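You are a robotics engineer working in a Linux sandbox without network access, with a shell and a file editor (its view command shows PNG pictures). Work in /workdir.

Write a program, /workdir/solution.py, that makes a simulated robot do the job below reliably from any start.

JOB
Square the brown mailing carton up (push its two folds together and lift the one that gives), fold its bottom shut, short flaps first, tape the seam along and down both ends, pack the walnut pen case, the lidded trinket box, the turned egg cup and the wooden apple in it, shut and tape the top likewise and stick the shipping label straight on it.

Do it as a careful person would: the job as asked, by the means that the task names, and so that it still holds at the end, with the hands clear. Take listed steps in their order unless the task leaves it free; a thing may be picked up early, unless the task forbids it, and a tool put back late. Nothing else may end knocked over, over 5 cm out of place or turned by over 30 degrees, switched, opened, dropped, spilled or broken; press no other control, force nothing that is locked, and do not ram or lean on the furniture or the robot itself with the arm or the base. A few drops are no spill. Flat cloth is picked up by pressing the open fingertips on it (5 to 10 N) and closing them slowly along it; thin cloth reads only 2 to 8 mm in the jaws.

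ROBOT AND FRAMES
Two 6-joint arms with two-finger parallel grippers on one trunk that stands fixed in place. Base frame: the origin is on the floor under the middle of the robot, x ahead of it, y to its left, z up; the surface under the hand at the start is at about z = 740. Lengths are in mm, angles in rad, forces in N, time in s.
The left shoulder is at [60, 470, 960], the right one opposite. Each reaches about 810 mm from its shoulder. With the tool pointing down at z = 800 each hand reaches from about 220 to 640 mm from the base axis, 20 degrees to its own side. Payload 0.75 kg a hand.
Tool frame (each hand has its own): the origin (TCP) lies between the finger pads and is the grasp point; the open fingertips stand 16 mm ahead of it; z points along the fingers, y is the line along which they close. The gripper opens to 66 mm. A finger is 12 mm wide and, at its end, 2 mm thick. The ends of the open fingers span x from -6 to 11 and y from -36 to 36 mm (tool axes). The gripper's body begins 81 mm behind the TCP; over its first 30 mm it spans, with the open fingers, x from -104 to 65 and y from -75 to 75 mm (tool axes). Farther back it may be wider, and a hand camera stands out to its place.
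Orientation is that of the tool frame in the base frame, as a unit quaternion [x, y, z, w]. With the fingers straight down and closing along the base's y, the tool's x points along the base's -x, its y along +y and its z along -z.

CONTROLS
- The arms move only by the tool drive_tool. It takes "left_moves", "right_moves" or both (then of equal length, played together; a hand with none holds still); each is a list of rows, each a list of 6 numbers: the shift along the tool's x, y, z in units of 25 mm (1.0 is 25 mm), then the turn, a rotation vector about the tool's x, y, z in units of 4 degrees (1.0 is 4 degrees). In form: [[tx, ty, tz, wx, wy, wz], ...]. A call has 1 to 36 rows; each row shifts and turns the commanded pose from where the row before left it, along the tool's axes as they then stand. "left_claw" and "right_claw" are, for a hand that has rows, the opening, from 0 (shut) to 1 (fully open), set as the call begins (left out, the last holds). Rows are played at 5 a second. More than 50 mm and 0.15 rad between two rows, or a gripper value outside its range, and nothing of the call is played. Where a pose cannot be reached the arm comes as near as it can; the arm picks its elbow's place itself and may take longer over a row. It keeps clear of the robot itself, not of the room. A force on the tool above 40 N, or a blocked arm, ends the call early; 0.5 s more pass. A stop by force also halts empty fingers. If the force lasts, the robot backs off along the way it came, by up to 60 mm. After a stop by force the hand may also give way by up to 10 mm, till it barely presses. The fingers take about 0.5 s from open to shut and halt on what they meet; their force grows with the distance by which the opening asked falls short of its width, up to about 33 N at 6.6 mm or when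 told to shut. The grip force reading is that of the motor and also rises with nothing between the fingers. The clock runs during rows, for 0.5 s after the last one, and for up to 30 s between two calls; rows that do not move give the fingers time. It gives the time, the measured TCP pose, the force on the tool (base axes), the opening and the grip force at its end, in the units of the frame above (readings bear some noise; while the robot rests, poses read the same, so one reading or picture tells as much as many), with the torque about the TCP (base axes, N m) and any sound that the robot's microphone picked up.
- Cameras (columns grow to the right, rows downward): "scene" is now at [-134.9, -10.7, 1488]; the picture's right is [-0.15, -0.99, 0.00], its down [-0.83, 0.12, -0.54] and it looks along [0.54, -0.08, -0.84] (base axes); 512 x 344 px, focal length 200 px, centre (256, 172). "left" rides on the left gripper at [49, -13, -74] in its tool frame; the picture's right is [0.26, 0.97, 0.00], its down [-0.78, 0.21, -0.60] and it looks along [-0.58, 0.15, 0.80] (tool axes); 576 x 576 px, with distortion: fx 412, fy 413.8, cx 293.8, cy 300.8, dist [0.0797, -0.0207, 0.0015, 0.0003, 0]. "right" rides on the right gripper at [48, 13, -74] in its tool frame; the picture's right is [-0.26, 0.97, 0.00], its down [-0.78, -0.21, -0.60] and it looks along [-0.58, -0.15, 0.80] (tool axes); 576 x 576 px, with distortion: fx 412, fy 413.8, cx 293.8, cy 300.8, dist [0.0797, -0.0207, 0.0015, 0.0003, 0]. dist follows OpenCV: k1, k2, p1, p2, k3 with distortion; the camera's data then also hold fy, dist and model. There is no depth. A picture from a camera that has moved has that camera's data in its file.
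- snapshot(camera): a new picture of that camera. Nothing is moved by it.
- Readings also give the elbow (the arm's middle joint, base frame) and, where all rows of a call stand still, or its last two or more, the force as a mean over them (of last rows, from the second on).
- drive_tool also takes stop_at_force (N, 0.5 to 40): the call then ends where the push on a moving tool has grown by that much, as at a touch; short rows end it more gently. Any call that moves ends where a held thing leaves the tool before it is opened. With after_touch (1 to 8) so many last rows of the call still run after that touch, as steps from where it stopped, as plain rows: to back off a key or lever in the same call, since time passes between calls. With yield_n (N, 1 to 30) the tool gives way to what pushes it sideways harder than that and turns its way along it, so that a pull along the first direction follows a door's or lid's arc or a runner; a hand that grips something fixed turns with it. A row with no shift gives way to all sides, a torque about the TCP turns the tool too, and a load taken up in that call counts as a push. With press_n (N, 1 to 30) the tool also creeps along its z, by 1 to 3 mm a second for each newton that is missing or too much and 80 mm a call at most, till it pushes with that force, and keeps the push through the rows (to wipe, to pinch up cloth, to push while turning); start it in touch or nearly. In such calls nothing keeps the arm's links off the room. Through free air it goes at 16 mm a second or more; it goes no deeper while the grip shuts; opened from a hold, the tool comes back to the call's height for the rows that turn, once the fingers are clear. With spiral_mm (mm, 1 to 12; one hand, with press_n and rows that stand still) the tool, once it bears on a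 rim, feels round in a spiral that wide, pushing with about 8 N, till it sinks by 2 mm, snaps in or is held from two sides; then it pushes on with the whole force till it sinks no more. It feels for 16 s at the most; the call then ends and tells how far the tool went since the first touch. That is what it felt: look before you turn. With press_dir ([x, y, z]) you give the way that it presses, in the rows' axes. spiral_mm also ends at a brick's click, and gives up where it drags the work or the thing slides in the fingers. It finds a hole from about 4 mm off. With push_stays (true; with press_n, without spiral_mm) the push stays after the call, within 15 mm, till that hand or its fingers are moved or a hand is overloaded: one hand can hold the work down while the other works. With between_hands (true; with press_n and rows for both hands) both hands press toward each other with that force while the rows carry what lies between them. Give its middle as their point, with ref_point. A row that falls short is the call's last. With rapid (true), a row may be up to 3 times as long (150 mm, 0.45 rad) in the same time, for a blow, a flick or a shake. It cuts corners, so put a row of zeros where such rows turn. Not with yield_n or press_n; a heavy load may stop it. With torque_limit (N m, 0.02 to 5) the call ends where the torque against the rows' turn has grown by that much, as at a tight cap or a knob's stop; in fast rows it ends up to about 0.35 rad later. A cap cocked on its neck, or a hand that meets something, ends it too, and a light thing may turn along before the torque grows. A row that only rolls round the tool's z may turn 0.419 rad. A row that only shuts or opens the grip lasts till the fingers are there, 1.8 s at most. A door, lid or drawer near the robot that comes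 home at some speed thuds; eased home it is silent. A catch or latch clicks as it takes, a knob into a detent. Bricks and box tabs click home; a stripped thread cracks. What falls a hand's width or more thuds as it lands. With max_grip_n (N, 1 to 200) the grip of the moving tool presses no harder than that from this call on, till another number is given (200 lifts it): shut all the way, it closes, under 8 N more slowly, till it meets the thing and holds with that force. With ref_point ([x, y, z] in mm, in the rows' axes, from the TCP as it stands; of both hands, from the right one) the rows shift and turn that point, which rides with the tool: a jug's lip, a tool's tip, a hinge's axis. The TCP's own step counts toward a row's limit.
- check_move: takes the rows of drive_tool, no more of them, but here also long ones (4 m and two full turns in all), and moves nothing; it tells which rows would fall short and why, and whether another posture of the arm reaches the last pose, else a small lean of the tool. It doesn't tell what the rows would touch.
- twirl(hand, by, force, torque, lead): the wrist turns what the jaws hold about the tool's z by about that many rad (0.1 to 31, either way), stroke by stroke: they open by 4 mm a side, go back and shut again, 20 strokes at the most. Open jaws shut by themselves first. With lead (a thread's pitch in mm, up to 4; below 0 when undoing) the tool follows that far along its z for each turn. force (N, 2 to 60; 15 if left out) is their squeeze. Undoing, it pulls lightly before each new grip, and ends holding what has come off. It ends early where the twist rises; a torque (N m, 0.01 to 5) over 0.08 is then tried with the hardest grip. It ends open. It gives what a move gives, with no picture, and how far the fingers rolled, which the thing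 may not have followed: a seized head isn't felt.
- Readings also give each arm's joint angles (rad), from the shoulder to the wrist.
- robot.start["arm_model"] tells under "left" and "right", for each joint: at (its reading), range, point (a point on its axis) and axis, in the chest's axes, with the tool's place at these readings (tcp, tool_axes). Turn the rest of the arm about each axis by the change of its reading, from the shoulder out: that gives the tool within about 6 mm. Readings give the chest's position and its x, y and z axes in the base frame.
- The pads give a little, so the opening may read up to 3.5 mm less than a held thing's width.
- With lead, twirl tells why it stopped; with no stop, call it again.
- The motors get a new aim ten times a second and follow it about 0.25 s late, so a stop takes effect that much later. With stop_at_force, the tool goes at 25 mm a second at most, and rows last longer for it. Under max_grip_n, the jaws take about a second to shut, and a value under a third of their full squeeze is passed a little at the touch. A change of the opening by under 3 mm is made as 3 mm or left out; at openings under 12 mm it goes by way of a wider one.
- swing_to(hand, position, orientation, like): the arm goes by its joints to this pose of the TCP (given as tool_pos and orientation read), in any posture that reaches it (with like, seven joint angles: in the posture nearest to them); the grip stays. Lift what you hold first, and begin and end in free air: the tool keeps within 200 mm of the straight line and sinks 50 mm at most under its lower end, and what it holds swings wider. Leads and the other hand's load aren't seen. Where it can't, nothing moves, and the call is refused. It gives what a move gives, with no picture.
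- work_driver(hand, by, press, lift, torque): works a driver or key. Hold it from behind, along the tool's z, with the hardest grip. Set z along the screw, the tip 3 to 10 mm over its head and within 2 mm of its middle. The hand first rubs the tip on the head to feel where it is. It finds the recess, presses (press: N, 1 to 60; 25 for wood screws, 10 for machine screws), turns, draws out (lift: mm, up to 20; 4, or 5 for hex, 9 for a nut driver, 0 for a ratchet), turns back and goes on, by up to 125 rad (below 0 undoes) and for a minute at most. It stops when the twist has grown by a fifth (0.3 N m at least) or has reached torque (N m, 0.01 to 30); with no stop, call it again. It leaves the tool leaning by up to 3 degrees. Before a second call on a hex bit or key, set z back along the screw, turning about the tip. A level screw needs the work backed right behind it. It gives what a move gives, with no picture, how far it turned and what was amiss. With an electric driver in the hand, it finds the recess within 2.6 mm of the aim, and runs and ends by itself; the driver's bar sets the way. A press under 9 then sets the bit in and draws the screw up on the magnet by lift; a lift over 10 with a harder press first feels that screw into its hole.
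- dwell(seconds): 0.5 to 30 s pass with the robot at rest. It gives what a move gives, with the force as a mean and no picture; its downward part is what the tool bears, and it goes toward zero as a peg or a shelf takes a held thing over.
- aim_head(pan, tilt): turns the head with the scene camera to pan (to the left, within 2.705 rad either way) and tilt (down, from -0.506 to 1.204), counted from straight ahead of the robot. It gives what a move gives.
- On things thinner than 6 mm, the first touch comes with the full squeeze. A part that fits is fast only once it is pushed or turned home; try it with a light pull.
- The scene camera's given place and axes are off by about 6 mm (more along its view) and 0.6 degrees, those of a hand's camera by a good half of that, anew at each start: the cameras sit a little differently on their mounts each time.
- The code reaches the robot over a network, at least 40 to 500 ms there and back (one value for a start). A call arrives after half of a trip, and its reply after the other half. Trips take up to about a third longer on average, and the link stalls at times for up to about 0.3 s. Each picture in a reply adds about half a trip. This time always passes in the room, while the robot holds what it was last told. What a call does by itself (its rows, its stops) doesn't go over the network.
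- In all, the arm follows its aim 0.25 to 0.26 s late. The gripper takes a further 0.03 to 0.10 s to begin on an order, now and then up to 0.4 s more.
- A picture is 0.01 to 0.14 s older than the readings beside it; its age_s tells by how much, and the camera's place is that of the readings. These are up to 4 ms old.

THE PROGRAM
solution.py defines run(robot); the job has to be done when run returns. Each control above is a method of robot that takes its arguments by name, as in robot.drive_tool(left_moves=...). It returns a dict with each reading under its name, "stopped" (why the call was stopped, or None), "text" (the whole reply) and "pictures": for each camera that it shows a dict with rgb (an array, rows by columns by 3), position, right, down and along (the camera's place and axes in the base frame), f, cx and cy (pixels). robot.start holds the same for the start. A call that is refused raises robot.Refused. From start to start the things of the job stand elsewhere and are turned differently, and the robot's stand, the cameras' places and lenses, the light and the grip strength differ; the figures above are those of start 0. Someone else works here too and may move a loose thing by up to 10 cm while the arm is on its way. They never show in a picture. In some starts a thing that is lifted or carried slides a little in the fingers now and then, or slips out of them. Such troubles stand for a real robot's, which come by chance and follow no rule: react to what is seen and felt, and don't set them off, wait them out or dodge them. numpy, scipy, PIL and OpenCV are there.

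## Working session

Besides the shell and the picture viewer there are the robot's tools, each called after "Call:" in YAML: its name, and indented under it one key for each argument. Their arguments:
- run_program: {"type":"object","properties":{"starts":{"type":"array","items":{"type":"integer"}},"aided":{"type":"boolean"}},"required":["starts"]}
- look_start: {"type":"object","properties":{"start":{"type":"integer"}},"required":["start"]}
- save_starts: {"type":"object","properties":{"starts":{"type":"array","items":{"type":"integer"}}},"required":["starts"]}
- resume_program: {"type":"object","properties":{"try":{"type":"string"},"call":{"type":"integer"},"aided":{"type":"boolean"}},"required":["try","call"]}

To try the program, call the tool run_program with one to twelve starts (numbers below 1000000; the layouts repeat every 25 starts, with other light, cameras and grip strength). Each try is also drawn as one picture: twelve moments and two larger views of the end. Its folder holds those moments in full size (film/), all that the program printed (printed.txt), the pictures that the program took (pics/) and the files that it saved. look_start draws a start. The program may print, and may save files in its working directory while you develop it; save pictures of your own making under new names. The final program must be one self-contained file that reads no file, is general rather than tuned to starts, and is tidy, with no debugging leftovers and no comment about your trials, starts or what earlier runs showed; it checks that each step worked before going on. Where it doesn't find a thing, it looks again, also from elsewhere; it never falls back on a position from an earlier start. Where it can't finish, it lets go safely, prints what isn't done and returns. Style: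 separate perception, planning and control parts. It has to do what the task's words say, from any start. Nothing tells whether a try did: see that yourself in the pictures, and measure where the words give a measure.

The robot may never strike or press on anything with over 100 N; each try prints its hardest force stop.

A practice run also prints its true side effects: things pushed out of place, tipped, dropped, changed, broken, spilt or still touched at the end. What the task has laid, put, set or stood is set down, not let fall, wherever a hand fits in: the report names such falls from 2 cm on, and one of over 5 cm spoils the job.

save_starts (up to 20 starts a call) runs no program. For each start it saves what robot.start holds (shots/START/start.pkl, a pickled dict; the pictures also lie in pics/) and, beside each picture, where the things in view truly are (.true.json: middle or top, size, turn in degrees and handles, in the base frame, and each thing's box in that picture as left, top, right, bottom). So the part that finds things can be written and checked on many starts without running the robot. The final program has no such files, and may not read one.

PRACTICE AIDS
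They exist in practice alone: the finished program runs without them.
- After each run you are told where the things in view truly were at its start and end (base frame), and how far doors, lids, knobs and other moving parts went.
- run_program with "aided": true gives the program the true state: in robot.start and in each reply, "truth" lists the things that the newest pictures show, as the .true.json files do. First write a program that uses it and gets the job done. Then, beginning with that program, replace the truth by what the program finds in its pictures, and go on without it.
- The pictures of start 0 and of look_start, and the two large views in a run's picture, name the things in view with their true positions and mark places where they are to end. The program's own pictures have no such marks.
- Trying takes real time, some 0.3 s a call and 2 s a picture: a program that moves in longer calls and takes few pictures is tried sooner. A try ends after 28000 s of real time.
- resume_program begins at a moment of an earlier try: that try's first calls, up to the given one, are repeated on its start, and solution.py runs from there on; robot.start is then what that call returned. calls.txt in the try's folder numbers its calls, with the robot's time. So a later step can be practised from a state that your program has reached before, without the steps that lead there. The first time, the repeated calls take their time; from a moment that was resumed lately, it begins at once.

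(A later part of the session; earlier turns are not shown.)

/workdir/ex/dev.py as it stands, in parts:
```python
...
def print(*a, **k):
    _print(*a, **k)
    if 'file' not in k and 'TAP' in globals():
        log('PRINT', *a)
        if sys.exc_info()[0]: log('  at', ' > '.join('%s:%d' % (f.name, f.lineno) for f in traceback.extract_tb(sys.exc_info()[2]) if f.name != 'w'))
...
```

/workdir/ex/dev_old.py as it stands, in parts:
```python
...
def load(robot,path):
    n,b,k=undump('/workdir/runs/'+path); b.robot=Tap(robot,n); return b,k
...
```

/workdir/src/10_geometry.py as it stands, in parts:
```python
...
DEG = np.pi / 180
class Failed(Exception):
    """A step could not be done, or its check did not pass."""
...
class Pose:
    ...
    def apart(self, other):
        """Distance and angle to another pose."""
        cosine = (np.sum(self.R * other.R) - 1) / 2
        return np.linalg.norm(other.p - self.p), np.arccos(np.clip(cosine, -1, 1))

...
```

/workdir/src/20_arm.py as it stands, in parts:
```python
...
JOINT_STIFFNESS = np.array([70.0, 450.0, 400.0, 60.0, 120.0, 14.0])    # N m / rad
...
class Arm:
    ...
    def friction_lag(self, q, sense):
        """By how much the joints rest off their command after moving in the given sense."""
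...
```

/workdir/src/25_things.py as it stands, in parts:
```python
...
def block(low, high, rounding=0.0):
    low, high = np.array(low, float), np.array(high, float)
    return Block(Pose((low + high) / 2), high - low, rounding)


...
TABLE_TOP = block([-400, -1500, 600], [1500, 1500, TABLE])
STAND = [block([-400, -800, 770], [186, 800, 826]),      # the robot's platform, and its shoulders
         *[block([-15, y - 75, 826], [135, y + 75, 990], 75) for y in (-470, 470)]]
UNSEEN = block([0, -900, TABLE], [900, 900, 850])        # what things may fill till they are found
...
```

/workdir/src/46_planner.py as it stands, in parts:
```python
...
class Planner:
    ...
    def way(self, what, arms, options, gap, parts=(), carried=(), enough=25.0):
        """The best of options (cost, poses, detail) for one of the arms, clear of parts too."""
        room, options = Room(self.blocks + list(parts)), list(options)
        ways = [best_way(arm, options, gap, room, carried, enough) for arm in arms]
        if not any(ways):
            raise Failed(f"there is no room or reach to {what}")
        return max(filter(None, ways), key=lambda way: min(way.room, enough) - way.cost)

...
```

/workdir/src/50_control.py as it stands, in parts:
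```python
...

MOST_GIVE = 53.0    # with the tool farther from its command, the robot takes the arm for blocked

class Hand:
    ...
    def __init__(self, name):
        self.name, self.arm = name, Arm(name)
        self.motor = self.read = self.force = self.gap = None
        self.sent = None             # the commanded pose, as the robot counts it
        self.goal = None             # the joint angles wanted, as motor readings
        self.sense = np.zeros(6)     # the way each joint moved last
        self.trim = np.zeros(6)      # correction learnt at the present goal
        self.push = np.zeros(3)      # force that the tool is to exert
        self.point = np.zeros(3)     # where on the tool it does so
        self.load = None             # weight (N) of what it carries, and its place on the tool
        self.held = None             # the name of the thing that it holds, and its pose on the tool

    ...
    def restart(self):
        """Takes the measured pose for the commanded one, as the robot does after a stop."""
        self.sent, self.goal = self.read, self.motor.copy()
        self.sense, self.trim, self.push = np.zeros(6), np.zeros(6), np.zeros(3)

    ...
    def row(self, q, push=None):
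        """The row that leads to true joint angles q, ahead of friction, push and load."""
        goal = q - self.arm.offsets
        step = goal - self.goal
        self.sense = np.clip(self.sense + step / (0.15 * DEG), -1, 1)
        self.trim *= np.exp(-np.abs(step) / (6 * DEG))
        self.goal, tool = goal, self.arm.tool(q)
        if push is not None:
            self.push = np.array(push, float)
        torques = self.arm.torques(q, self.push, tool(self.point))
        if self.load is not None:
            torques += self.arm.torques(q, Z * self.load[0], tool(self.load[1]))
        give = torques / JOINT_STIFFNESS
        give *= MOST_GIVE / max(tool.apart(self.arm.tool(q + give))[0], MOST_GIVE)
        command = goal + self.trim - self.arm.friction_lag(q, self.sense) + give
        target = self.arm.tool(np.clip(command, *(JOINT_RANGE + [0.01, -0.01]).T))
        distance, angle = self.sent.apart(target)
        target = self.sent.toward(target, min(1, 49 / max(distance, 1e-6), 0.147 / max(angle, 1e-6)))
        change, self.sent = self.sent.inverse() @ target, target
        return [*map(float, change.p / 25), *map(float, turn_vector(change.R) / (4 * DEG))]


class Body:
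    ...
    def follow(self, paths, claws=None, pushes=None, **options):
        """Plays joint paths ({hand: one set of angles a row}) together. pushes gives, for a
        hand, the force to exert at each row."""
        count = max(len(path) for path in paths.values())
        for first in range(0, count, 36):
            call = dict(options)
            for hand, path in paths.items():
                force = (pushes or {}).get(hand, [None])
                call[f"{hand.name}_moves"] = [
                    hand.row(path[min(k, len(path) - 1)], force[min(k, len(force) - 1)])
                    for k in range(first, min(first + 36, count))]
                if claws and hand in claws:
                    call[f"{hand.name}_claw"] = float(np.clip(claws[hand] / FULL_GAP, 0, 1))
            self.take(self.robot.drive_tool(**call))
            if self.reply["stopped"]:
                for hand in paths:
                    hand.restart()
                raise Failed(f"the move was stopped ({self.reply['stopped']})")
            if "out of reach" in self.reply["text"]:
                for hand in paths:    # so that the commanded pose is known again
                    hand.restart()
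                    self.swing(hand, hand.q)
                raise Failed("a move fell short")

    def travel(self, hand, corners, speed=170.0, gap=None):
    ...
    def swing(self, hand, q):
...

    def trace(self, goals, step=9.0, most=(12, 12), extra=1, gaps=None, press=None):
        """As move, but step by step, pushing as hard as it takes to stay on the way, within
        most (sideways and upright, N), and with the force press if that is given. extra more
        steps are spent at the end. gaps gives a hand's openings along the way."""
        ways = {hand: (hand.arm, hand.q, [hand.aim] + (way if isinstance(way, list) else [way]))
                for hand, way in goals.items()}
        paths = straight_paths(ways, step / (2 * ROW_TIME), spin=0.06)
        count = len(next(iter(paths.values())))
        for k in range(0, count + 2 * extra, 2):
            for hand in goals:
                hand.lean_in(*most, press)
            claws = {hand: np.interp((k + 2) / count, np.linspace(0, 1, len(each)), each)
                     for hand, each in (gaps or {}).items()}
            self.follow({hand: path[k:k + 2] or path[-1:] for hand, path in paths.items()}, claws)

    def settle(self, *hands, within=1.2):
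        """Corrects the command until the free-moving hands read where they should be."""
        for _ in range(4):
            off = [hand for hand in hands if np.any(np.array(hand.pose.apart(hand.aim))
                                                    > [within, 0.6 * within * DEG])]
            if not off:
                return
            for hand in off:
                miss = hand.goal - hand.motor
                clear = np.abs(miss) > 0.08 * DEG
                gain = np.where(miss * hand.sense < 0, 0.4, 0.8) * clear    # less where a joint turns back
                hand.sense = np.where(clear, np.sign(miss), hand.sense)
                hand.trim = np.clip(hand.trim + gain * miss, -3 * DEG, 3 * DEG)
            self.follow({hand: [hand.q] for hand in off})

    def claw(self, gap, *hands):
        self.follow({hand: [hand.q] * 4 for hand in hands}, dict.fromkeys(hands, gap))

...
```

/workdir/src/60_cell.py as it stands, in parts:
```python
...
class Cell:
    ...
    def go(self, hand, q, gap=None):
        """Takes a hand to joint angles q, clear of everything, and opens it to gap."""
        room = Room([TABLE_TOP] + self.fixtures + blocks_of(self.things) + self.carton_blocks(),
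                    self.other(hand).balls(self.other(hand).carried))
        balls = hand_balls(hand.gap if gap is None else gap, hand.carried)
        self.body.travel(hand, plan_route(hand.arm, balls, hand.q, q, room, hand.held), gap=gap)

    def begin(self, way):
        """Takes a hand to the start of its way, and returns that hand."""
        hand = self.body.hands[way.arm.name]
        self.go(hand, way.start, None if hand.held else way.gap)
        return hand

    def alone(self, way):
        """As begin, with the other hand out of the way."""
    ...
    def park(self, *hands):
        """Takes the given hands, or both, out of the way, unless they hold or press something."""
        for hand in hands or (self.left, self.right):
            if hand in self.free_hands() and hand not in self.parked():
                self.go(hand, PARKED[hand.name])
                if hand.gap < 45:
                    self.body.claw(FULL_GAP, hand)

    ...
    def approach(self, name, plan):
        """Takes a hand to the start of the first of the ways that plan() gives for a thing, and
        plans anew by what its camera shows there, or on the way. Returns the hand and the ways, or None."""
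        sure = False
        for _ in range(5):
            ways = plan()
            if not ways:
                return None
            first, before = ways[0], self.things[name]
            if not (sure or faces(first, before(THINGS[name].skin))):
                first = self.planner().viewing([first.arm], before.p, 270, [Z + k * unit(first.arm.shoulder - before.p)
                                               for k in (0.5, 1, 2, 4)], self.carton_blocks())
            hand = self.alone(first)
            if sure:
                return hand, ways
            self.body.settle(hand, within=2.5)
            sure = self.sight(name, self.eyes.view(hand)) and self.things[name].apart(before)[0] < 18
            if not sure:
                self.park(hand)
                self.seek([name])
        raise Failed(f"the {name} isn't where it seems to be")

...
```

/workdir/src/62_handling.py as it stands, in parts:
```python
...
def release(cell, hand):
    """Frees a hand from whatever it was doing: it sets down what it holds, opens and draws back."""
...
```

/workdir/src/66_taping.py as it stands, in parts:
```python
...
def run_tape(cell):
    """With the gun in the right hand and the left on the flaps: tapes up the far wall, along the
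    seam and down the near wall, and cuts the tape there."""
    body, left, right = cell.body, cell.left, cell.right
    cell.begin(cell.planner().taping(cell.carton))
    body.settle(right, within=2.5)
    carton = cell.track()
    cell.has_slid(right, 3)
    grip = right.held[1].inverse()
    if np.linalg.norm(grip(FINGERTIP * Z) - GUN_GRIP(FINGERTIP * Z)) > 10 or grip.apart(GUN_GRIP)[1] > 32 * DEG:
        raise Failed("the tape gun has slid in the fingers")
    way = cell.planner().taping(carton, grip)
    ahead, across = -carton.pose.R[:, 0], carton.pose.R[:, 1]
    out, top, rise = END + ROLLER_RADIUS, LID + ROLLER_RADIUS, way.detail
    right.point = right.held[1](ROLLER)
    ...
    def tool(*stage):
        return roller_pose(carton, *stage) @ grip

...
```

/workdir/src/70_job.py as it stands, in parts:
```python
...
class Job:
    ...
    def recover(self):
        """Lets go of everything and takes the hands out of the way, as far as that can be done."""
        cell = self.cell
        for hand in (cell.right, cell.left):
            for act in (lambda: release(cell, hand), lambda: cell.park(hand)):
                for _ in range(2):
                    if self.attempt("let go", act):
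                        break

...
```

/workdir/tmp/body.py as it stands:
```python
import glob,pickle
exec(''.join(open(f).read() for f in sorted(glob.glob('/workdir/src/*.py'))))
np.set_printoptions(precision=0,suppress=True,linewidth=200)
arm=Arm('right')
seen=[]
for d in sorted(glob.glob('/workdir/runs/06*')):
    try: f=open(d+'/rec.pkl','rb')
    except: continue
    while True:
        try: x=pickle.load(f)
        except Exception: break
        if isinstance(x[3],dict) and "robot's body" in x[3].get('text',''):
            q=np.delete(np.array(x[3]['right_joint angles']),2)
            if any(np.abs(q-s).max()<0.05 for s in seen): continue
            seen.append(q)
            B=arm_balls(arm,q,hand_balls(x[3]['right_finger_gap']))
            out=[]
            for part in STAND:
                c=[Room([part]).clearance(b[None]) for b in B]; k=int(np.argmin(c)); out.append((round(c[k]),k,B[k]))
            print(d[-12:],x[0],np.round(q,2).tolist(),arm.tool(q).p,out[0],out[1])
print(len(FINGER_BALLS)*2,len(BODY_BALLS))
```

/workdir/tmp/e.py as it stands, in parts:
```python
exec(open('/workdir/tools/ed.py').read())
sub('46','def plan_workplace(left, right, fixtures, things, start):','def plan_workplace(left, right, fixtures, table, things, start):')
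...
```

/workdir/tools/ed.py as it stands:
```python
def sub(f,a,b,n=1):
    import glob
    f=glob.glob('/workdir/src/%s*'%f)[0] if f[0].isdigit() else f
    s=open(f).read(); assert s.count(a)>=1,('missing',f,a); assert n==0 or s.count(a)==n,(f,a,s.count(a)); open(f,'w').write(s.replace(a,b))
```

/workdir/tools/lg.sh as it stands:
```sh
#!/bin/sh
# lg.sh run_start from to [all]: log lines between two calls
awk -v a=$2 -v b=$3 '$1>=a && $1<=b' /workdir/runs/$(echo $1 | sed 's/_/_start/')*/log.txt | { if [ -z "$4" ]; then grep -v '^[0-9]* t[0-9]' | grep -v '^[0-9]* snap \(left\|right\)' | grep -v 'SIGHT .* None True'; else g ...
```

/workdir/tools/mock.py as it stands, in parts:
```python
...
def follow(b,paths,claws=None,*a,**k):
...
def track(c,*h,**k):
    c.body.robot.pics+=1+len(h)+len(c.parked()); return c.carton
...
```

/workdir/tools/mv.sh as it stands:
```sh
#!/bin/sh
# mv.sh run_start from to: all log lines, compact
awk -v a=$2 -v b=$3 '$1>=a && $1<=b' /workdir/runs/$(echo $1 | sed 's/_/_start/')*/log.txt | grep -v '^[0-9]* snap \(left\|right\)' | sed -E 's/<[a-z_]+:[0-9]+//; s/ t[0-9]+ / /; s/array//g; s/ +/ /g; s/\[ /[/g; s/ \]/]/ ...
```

```bash
cd /workdir && sed -i "s/if isinstance(x\[3\],dict) and /if isinstance(x[3],dict) and 'right_joint angles' in x[3] and /; s#runs/06\*#runs/066*#" tmp/body.py && python3 tmp/body.py; tools/mv.sh 066_2 476 503 | cut -c1-170
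```

```text
/066_start11 68 [-0.22, 0.14, 2.58, 0.0, 0.4, 2.87] [ 281. -520.  774.] (44, 28, array([ 198., -514.,  894.,   25.])) (44, 28, array([ 198., -514.,  894.,   25.]))
s/066_start2 502 [1.3, 0.18, 2.44, -1.95, 0.36, -0.79] [ 222. -124.  836.] (15, 12, array([ 197., -133.,  852.,   13.])) (107, 37, array([  78., -406., 1131.,   34.]))
s/066_start2 532 [1.17, 0.05, 2.66, -2.58, 0.33, -0.37] [ 219. -181.  835.] (14, 12, array([ 195., -193.,  851.,   13.])) (78, 45, array([ 131., -303., 1023.,   34.]))
18 19
476 snap scene 
478 TRACK spread_flaps:2476 [366 -73 792] yaw -48 lean 90 [2 0 3 0] err [0 1 0] spread 0 yaw 0 1s
478 WAY spread the flaps room 25 cost 0 left
478 WAY spread the flaps room 13 cost 0 right
479 begin:1961| l [365 -13 943] lag [1 -0 10] F [-5 5 -1] gap 0
480 begin:1961| r [305 -68 947] lag [0 1 6] F [1 2 2] gap 0
481 spread_flaps:2477| l [363 -11 898] lag [2 -1 9] F [1 -2 1] gap 0| r [305 -69 903] lag [0 2 5] F [0 0 1] gap 0
482 settle:1884| l [367 -12 904] lag [-1 -0 4] F [2 -1 -1] gap 0| r [307 -66 908] lag [-1 -0 -0] F [0 0 -2] gap 0
483 settle:1884| l [366 -12 908] lag [-0 -0 -0] F [0 0 -3] gap 0| r [304 -67 908] lag [1 0 0] F [2 3 -1] gap 0
484 settle:1884| r [305 -67 906] lag [0 0 1] F [-2 -3 0] gap 0
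485 settle:1884| r [305 -66 910] lag [0 -0 -2] F [0 2 -2] gap 0
486 trace:1869| l [374 -6 910] lag [-1 -1 -0] F [1 -2 -1] push [-0 0 -0] gap 0| r [298 -73 907] lag [0 0 3] F [2 2 -1] push [-0 -0 -1] gap 0
487 trace:1869| l [379 -1 912] lag [0 0 -0] F [0 -1 -2] push [-0 -0 -1] gap 0| r [292 -78 909] lag [-0 0 2] F [2 3 0] push [0 0 0] gap 0
488 trace:1869| l [381 1 914] lag [5 3 -3] F [1 -3 2] push [-0 -0 -1] gap 0| r [287 -83 912] lag [-1 -0 -0] F [2 4 0] push [0 0 2] gap 0
489 trace:1869| l [387 6 914] lag [5 3 -3] F [-2 0 10] push [0 0 -3] gap 0| r [280 -89 912] lag [-1 -0 -1] F [4 6 1] push [-0 -0 1] gap 0
490 trace:1869| l [396 14 912] lag [2 1 -3] F [-5 3 12] push [1 0 -5] gap 0| r [275 -94 911] lag [-2 -1 -2] F [4 6 2] push [-1 -0 0] gap 0
491 trace:1869| l [412 28 901] lag [-6 -6 5] F [-6 5 6] push [2 0 -7] gap 0| r [267 -101 908] lag [-0 -0 -2] F [5 5 3] push [-2 -2 -0] gap 0
492 trace:1869| l [411 25 903] lag [-0 1 -1] F [-4 4 8] push [1 -1 -4] gap 0| r [260 -107 905] lag [0 0 -2] F [3 4 5] push [-2 -2 -2] gap 0
493 trace:1869| l [419 32 895] lag [-2 -0 1] F [-4 3 5] push [1 -0 -5] gap 0| r [253 -112 899] lag [1 1 -1] F [3 1 5] push [-2 -1 -4] gap 0
494 trace:1869| l [423 35 889] lag [-1 0 1] F [-3 2 5] push [0 -0 -4] gap 0| r [248 -117 892] lag [1 1 -1] F [1 0 7] push [-1 -0 -5] gap 0
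495 trace:1869| l [425 38 882] lag [1 1 1] F [-4 1 5] push [-0 0 -3] gap 0| r [244 -120 881] lag [1 1 2] F [2 2 6] push [-1 0 -5] gap 0
496 trace:1869| l [424 38 877] lag [6 5 0] F [-4 0 6] push [0 0 -2] gap 0| r [243 -123 877] lag [-1 -0 0] F [3 2 6] push [-0 1 -4] gap 0
497 trace:1869| l [437 49 870] lag [-2 -2 0] F [-2 0 5] push [1 1 -1] gap 0| r [236 -126 868] lag [1 -0 1] F [2 1 5] push [-0 0 -4] gap 0
498 trace:1869| l [438 51 858] lag [-1 -2 4] F [-4 0 5] push [0 0 -1] gap 0| r [234 -128 860] lag [1 -0 1] F [1 2 6] push [-0 0 -3] gap 0
499 trace:1869| l [438 51 852] lag [-0 -1 1] F [0 -1 5] push [0 0 0] gap 0| r [234 -128 854] lag [0 -0 -0] F [2 2 5] push [0 0 -2] gap 0
500 trace:1869| l [437 50 841] lag [-0 -1 2] F [-3 0 4] push [1 0 1] gap 0| r [235 -128 844] lag [0 -0 0] F [1 3 6] push [0 0 -2] gap 0
501 trace:1869| l [437 49 835] lag [-2 -1 0] F [0 0 5] push [1 -0 3] gap 0| r [235 -130 835] lag [2 2 0] F [-1 -2 4] push [0 0 -2] gap 0
502 TEXT right hand out of reach, approached as far as the arm can: row 1 (row 1: the arm would meet the robot's body; short by 5 mm and 0 rad)
```

```bash
cd /workdir && W=230 tools/lg.sh 066_8 351 440 "run_tape\|roll\|HELD\|heard\|PRINT" | sed -E 's/<[a-z_]+:[0-9]+//; s/ t[0-9]+ / /' | cut -c1-150 | head -48; echo; W=230 tools/lg.sh 066_2 250 440 "run_tape\|roll\|HELD\|heard\|PRINT" | sed -E 's/<[a-z_]+:[0-9]+//; s/ t[0-9]+ / /' | cut -c1-150 | head -20
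```

```text
376 begin:1961 | r [ 599.1 -653.5 1172.6] lag [-2.4 0.6 3.9] F [ 0 -1 -3] push [0. 0. 0.] gap 21.8
378 begin:1961 | r [ 491.9 -226.1 1028.7] lag [ 2.5 -1.2 9.7] F [ 0 1 -3] push [0. 0. 0.] gap 21.8
379 settle:1884 | r [ 491.4 -225.4 1032.8] lag [ 3. -1.9 5.7] F [-1 -1 -8] push [0. 0. 0.] gap 21.8
380 settle:1884 | r [ 496. -229.6 1038.8] lag [-1.6 2.3 -0.4] F [ 0 0 -6] push [0. 0. 0.] gap 21.8
381 settle:1884 | r [ 496.1 -228.8 1040.8] lag [-1.6 1.5 -2.4] F [ 3 1 -5] push [0. 0. 0.] gap 21.8
382 settle:1884 | r [ 493.7 -227.9 1037.2] lag [0.7 0.6 1.2] F [ 3 2 -7] push [0. 0. 0.] gap 21.8
383 TRACK run_tape:2572 [351.3 -89.5 861.8] yaw -43.0 lean 90.0 [90. 90. 90. 90.] err [-1. -0.9 0.8] spread 1.9 yaw 1.3 0.1s
385 HELD (([-0.7, 0. , 3.3]), ([ 0. , -5.6, -0. ])) 0.9s
386 roll:2591 | r [ 444.3 -182. 850.4] lag [2.3 3.5 5.4] F [-3 0 -4] push [0.3 0.2 0.5] gap 21.8
387 roll:2591 | r [ 443.4 -174.1 855.1] lag [ 0.3 -1.7 0.7] F [-3 -1 -3] push [1.7 1.4 1.9] gap 21.8
388 roll:2591 | r [ 442.9 -173.9 855.6] lag [-0.7 -0.5 0.2] F [ 3 0 -5] push [1.5 0.6 2.2] gap 21.8
389 roll:2591 | r [ 435.2 -168.3 858.7] lag [ 4.1 -3.4 -2.9] F [ 6 -3 -8] push [-2.6 3.8 2.4] gap 22.0
390 roll:2591 | r [ 435.1 -167.8 858.5] lag [ 4.3 -3.9 -2.7] F [ 7 -4 -7] push [-2.3 4.2 1.5] gap 22.0
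391 roll:2591 | r [ 433.1 -168.6 859.1] lag [ 6.2 -3.1 6.7] F [ 4 -2 -7] push [-2. 4.4 0.7] gap 22.1
392 roll:2591 | r [ 433.6 -165.7 873.1] lag [ 5.7 -6. 2.7] F [ 2 -2 -7] push [-1.7 4.7 2.4] gap 22.4
393 roll:2591 | r [ 433.8 -164.9 887.5] lag [ 5.5 -6.8 -0.7] F [ 2 -2 -8] push [-2.1 4.3 3.3] gap 22.4
394 run_tape:2602 | r [ 444.1 -181.5 881.1] lag [4. 1.6 5.7] F [-4 -1 -3] push [0. 0. 0.] gap 22.4
395 roll:2591 | r [ 446.7 -178.7 852.5] lag [-0. 0.2 3.3] F [ 4 0 -7] push [1.7 0.8 1.3] gap 22.2
396 roll:2591 | r [ 443.8 -176.5 856.1] lag [-0.1 0.7 -0.3] F [-3 0 -2] push [1.7 0.5 2.4] gap 22.1
397 roll:2591 | r [ 440.6 -172.1 856. ] lag [ 1.7 -2.3 -0.2] F [ 3 1 -6] push [1.8 0.8 2.3] gap 22.1
398 roll:2591 | r [ 433.7 -165.9 859.5] lag [ 5.7 -5.8 -3.7] F [ 7 -3 -6] push [-3.4 5.2 2.3] gap 22.4
399 roll:2591 | r [ 433.4 -165.9 859.1] lag [ 5.9 -5.8 -3.3] F [ 8 -3 -6] push [-3.2 5.3 1.3] gap 22.4
400 roll:2591 | r [ 430.5 -166.3 859.6] lag [ 8.8 -5.4 6.2] F [ 6 -2 -7] push [-3.1 5.5 0.3] gap 22.8
401 roll:2591 | r [ 429.1 -164.8 873.5] lag [10.3 -6.9 2.3] F [ 3 -2 -9] push [-2.7 5.9 1.9] gap 23.0
402 roll:2591 | r [ 431.1 -162.2 885.8] lag [ 8.3 -9.5 1. ] F [ 2 -2 -8] push [-2. 6.6 2.3] gap 23.0
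403 run_tape:2602 | r [ 445.1 -179.5 882.3] lag [ 3. -0.4 4.5] F [-3 1 -2] push [0. 0. 0.] gap 23.0
404 roll:2591 | r [ 446.1 -180.4 850.4] lag [0.6 1.9 5.4] F [ 4 0 -7] push [ 1. -0.1 1.2] gap 22.2
405 roll:2591 | r [ 444.2 -176.6 856.8] lag [-0.5 0.8 -1. ] F [-4 1 -2] push [1.4 0.1 2.8] gap 22.1
406 roll:2591 | r [ 442.2 -174.1 856.5] lag [ 0.1 -0.3 -0.7] F [ 3 0 -6] push [1.4 0.4 2.5] gap 22.1
407 roll:2591 | r [ 431.1 -163.5 857.5] lag [ 8.2 -8.2 -1.7] F [ 8 -3 -6] push [-4.6 6. 2.3] gap 23.1
408 roll:2591 | r [ 430.9 -163.4 857.7] lag [ 8.4 -8.3 -1.9] F [ 8 -3 -6] push [-4.7 6. 1.8] gap 23.0
409 roll:2591 | r [ 427.2 -163.2 862.2] lag [12.2 -8.5 3.6] F [ 5 -2 -8] push [-4.6 6. 1.3] gap 23.4
410 roll:2591 | r [ 426.9 -160.8 874.5] lag [ 12.5 -10.9 1.3] F [ 3 -3 -8] push [-4. 6.7 2.1] gap 23.7
411 roll:2591 | r [ 427.2 -160.3 886. ] lag [ 12.2 -11.4 0.8] F [ 3 -3 -8] push [-3.9 6.8 2.4] gap 23.7
412 run_tape:2602 | r [ 443.4 -179.9 882.3] lag [4.7 0. 4.5] F [-4 -1 -2] push [0. 0. 0.] gap 23.5
412 PRINT Trouble with the step 'tape the bottom': the tape doesn't catch.
412 at attempt:2769 > tape:2753 > run_tape:2604
412 PRINT failed at call 412
412 PRINT ended at call 412

352 begin:1961 | r [ 572. -362.7 1141.1] lag [0.3 1.7 3.4] F [ 0 0 -2] push [0. 0. 0.] gap 21.7
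354 begin:1961 | r [ 497.5 -216.1 1030.3] lag [0.5 0.1 8.1] F [ 0 -1 -2] push [0. 0. 0.] gap 21.7
355 settle:1884 | r [ 498.3 -216.8 1031.4] lag [-0.4 0.7 7.1] F [ 1 0 -7] push [0. 0. 0.] gap 21.7
356 settle:1884 | r [ 497.6 -216. 1038.7] lag [ 0.3 -0.1 -0.2] F [ 1 0 -7] push [0. 0. 0.] gap 21.7
357 TRACK run_tape:2572 [353.3 -79.3 861.8] yaw -42.5 lean 90.0 [90. 90. 90. 90.] err [ 1.7 -1. 0.8] spread 1.2 yaw 0.7 0.1s
359 HELD (([3.2, 0. , 0.1]), ([-0. , -1.2, 0. ])) 0.9s
360 roll:2591 | r [ 447.1 -168.5 849.7] lag [2.3 1.1 6.1] F [-2 0 -3] push [ 0.3 0.2 -0.1] gap 21.7
361 roll:2591 | r [ 446.6 -165.8 854. ] lag [-0.2 1. 1.8] F [-2 0 -2] push [1.2 0.4 1.8] gap 21.7
362 roll:2591 | r [ 444.7 -162.2 855.5] lag [ 0.2 -1.2 0.3] F [ 2 0 -5] push [1.3 0.6 2.2] gap 21.7
363 roll:2591 | r [ 439.5 -158.3 857.6] lag [ 2.6 -2.3 -1.8] F [ 7 -2 -8] push [-2.7 3.7 2.4] gap 21.7
364 roll:2591 | r [ 439.3 -158.6 857.6] lag [ 2.7 -2.1 -1.8] F [ 6 -2 -7] push [-2.6 3.8 1.8] gap 21.7
365 roll:2591 | r [ 437.9 -159.6 860.1] lag [ 4.2 -1.1 5.7] F [ 5 -2 -9] push [-2.4 4.1 1.3] gap 22.0
366 TEXT heard: rip
366 roll:2591 | r [ 439.5 -157.8 873.3] lag [ 2.6 -2.8 2.5] F [ 4 -2 -7] push [-1.9 4.6 2.7] gap 22.0
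367 TEXT heard: rip
367 roll:2591 | r [ 439.5 -157.2 886.9] lag [ 2.5 -3.5 -0.1] F [ 2 -3 -8] push [-2.2 4.2 3.4] gap 22.0
368 roll:2591 | r [ 438.9 -157.2 901.7] lag [ 3.1 -3.5 -1.9] F [ 6 -2 -6] push [-1.8 3.2 3.5] gap 22.0
369 roll:2591 | r [ 439.3 -156.6 907.4] lag [ 2.7 -4. 2.4] F [ 8 -2 -7] push [-1.9 3.1 2.9] gap 22.0
370 TEXT heard: rip
370 run_tape:2608 | r [ 432.4 -149.3 921.4] lag [ 4.9 -7. -3.6] F [ 6 -2 -3] push [-1.9 3.1 2. ] gap 22.0
```

```bash
cd /workdir && ls runs/066_start8* runs/066_start8*/film | head -40; ls shots | tr '\n' ' '; python3 - <<'E'
import json
t=json.load(open('/workdir/shots/8/pics/000_scene.true.json'))
for x in (t if isinstance(t,list) else t.get('things',t)): print(str(x)[:150])
E
```

```text
runs/066_start8:
calls.txt
ck_00_0000.pkl
ck_01_0043.pkl
ck_02_0200.pkl
ck_03_0241.pkl
ck_04_0262.pkl
ck_05_0351.pkl
film
film.png
log.txt
parent.json
pics
printed.txt
rec.pkl
solution.py

runs/066_start8/film:
00_0s.png
01_53s.png
02_98s.png
03_149s.png
04_225s.png
05_325s.png
06_384s.png
07_459s.png
08_498s.png
09_606s.png
10_681s.png
11_752s.png
0 1 10 11 12 13 14 15 16 17 18 19 2 20 21 22 23 24 3 4 5 6 7 8 9 {'name': 'brown mailing carton', 'centre': [381.0, -166.0, 742.0], 'size': [210.0, 101.0, 4.0], 'yaw': -73.0, 'tilt': 0, 'foot_top_z': [740.0, 743.0]}
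{'name': 'walnut pen case', 'centre': [608.0, -129.0, 753.0], 'size': [144.0, 40.0, 26.0], 'yaw': -177.0, 'tilt': 0, 'foot_top_z': [740.0, 766.0], 'bo
{'name': 'brown mailing carton inside', 'top': [338.0, -179.0, 813.0], 'size': [198.0, 128.0], 'yaw': -73.0}
{'name': 'lidded trinket box', 'centre': [348.0, 94.0, 761.0], 'size': [52.0, 52.0, 43.0], 'yaw': 77.0, 'tilt': 0, 'foot_top_z': [740.0, 783.0], 'box'
{'name': 'turned egg cup', 'centre': [297.0, 12.0, 761.0], 'size': [44.0, 44.0, 42.0], 'yaw': -122.0, 'tilt': 0, 'foot_top_z': [740.0, 782.0], 'box': 
{'name': 'wooden apple', 'centre': [465.0, 20.0, 760.0], 'size': [54.0, 54.0, 41.0], 'yaw': 117.0, 'tilt': 0, 'foot_top_z': [740.0, 781.0], 'box': [22
{'name': 'shipping label', 'centre': [610.0, 31.0, 815.0], 'size': [60.0, 100.0, 0.0], 'yaw': -84.0, 'tilt': 0, 'foot_top_z': [814.0, 816.0], 'box': [
{'name': 'brown mailing carton back bottom flap', 'centre': [338.0, -325.0, 751.0], 'handles': [[322.0, -365.0, 751.0]], 'moves': 'turns', 'axis': [0.
{'name': 'brown mailing carton front bottom flap', 'centre': [298.0, -191.0, 742.0], 'handles': [[262.0, -166.0, 742.0]], 'moves': 'turns', 'axis': [-
{'name': 'brown mailing carton back wall', 'centre': [421.0, -300.0, 751.0], 'moves': 'turns', 'axis': [-0.96, -0.29, 0.0], 'pivot': [451.0, -401.0, 7
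{'name': 'brown mailing carton left bottom flap', 'centre': [292.0, -156.0, 748.0], 'handles': [[272.0, -185.0, 749.0]], 'moves': 'turns', 'axis': [0.
{'name': 'brown mailing carton left wall', 'centre': [371.0, -132.0, 748.0], 'moves': 'turns', 'axis': [-0.96, -0.29, 0.0], 'pivot': [391.0, -199.0, 7
{'name': 'brown mailing carton left top flap', 'centre': [450.0, -109.0, 748.0], 'handles': [[476.0, -101.0, 748.0]], 'moves': 'turns', 'axis': [-0.29
{'name': 'brown mailing carton back top flap', 'centre': [504.0, -275.0, 751.0], 'handles': [[530.0, -267.0, 751.0]], 'moves': 'turns', 'axis': [-0.29
{'name': 'brown mailing carton front top flap', 'centre': [464.0, -141.0, 742.0], 'handles': [[490.0, -133.0, 742.0]], 'moves': 'turns', 'axis': [0.29
{'name': 'label feeder', 'centre': [643.0, 34.0, 777.0], 'size': [120.0, 118.0, 75.0], 'yaw': -84.0, 'tilt': 0, 'foot_top_z': [740.0, 815.0], 'box': [
```

View /workdir/runs/066_start8/film/11_752s.png

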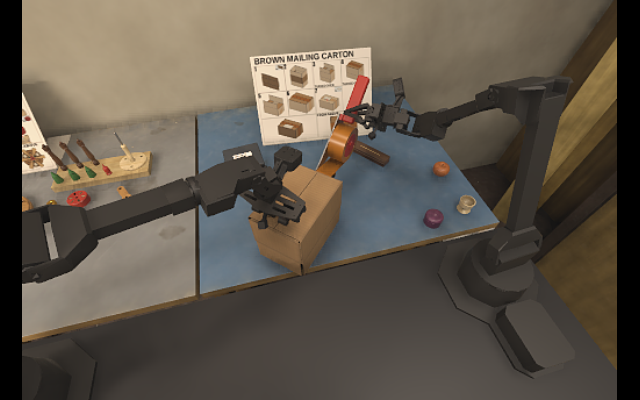

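```bash
cd /workdir && cat tools/ed.py | head -20; tools/mv.sh 066_2 335 351 | grep -v TRACK | cut -c1-140 | tail -14; cat > tmp/e1.py <<'E'
exec(open('/workdir/tools/ed.py').read())
sub('50',"MOST_GIVE = 53.0    # with the tool farther from its command, the robot takes the arm for blocked","MOST_GIVE = 6.6 * DEG    # with a joint much farther from its command, the robot takes the arm for blocked")
sub('50',"""        self.trim = np.zeros(6)      # correction learnt at the present goal
""","""        self.trim = np.zeros(6)      # correction learnt at the present goal
        self.bias = np.zeros(6)      # the part of such corrections that holds everywhere
""")
sub('50',"self.sense, self.trim, self.push = np.zeros(6), np.zeros(6), np.zeros(3)","self.sense, self.trim, self.push = np.zeros(6), self.bias, np.zeros(3)")
sub('50',"self.trim *= np.exp(-np.abs(step) / (6 * DEG))","self.trim = self.bias + (self.trim - self.bias) * np.exp(-np.abs(step) / (6 * DEG))")
sub('50',"""        give = torques / JOINT_STIFFNESS
        give *= MOST_GIVE / max(tool.apart(self.arm.tool(q + give))[0], MOST_GIVE)
        command = goal + self.trim - self.arm.friction_lag(q, self.sense) + give
""","""        ahead, give = self.trim - self.arm.friction_lag(q, self.sense), torques / JOINT_STIFFNESS
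        share = np.min((MOST_GIVE - ahead * np.sign(give)) / np.maximum(np.abs(give), 1e-6))
        command = goal + ahead + min(share, 1) * give
""")
sub('50',"""            if self.reply["stopped"]:
                for hand in paths:
                    hand.restart()
                raise Failed(f"the move was stopped ({self.reply['stopped']})")
            if "out of reach" in self.reply["text"]:
                for hand in paths:    # so that the commanded pose is known again
                    hand.restart()
                    self.swing(hand, hand.q)
                raise Failed("a move fell short")
""","""            if self.reply["stopped"] or "out of reach" in self.reply["text"]:
                for hand in paths:
                    hand.restart()
                raise Failed(f"a move was stopped ({self.reply['stopped'] or 'out of reach'})")
""")
sub('50',"""    def trace(self, goals, step=9.0, most=(12, 12), extra=1, gaps=None, press=None):""","""    def trace(self, goals, step=9.0, most=(12, 12), extra=1, gaps=None, press=None, astray=np.inf):""")
sub('50',"""        steps are spent at the end. gaps gives a hand's openings along the way.\"\"\"""","""        steps are spent at the end. gaps gives a hand's openings along the way. It gives up where
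        a hand lags by more than astray.\"\"\"""")
sub('50',"""            self.follow({hand: path[k:k + 2] or path[-1:] for hand, path in paths.items()}, claws)
""","""            self.follow({hand: path[k:k + 2] or path[-1:] for hand, path in paths.items()}, claws)
            if any(np.linalg.norm(hand.lag * [0.6, 0.6, 1]) > astray for hand in goals):
                raise Failed("a hand is held up")
""")
sub('50',"""            if not off:
                return
            for hand in off:""","""            if not off:
                break
            for hand in off:""")
sub('50',"""            self.follow({hand: [hand.q] for hand in off})
""","""            self.follow({hand: [hand.q] for hand in off})
        for hand in hands:
            hand.bias = np.clip(0.8 * hand.bias + 0.2 * hand.trim, -1.5 * DEG, 1.5 * DEG)
""")
sub('60',"""        self.go(hand, way.start, None if hand.held else way.gap)
        return hand
""","""        self.go(hand, way.start, None if hand.held else way.gap)
        self.body.settle(hand, within=3)
        return hand
""")
sub('60',"""            self.body.settle(hand, within=2.5)
            sure =""","""            sure =""")
sub('66',"""    body.settle(right, within=2.5)
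    carton = cell.track()""","""    carton = cell.track()""")
sub('70',"""            for act in (lambda: release(cell, hand), lambda: cell.park(hand)):""","""            for act in (lambda: release(cell, hand), lambda: cell.park(hand), lambda: cell.body.swing(hand, hand.q)):""")
sub('25',"""STAND = [block([-400, -800, 770], [186, 800, 826]),      # the robot's platform, and its shoulders
         *[block([-15, y - 75, 826], [135, y + 75, 990], 75) for y in (-470, 470)]]""","""STAND = [block([-400, -800, 770], [198, 800, 838]),      # what the robot keeps out of: its platform and shoulders
         *[block([60 - r, y - r, 826], [60 + r, y + r, top], 85) for y in (-470, 470) for r, top in ((120, 920), (85, 1000))]]""")
E
python3 tmp/e1.py && python3 tmp/body.py
```

```text
def sub(f,a,b,n=1):
    import glob
    f=glob.glob('/workdir/src/%s*'%f)[0] if f[0].isdigit() else f
    s=open(f).read(); assert s.count(a)>=1,('missing',f,a); assert n==0 or s.count(a)==n,(f,a,s.count(a)); open(f,'w').write(s.replace(a,b))
339 WAY take the tape gun room 16 cost 0 right
340 begin:1961| r [391 -534 878] lag [-0 0 0] F [3 -1 -2] gap 49
341 take_gun:2179| r [391 -532 803] lag [-0 -1 1] F [0 1 1] gap 49
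342 settle:1884| r [390 -532 802] lag [1 -1 1] F [1 0 -1] gap 49
343 settle:1884| r [394 -533 805] lag [-3 0 -1] F [1 1 -2] gap 49
344 settle:1884| r [390 -533 803] lag [1 -0 0] F [0 0 1] gap 49
345 settle:1884| r [393 -532 803] lag [-2 -1 0] F [-3 0 1] gap 49
346 take_gun:2181| r [390 -529 766] lag [0 -4 2] F [-1 0 2] gap 49
347 settle:1884| r [391 -534 768] lag [0 1 0] F [3 -1 -2] gap 49
348 settle:1884| r [394 -534 770] lag [-2 0 -1] F [-1 1 -3] gap 49
349 settle:1884| r [390 -533 769] lag [0 -0 -0] F [3 0 -2] gap 49
350 claw:1887| r [389 -533 769] lag [1 -0 -0] F [4 0 0] gap 21
351 take_gun:2185| r [419 -577 904] lag [-1 -2 3] F [1 -1 -8] gap 21
351 WAY tape the seam room 38 cost 6 right
/066_start11 68 [-0.22, 0.14, 2.58, 0.0, 0.4, 2.87] [ 281. -520.  774.] (31, 28, array([ 198., -514.,  894.,   25.])) (-7, 28, array([ 198., -514.,  894.,   25.]))
s/066_start2 502 [1.3, 0.18, 2.44, -1.95, 0.36, -0.79] [ 222. -124.  836.] (1, 12, array([ 197., -133.,  852.,   13.])) (95, 29, array([ 131., -233.,  873.,   25.]))
s/066_start2 532 [1.17, 0.05, 2.66, -2.58, 0.33, -0.37] [ 219. -181.  835.] (0, 12, array([ 195., -193.,  851.,   13.])) (33, 29, array([ 142., -300.,  872.,   25.]))
18 19
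```

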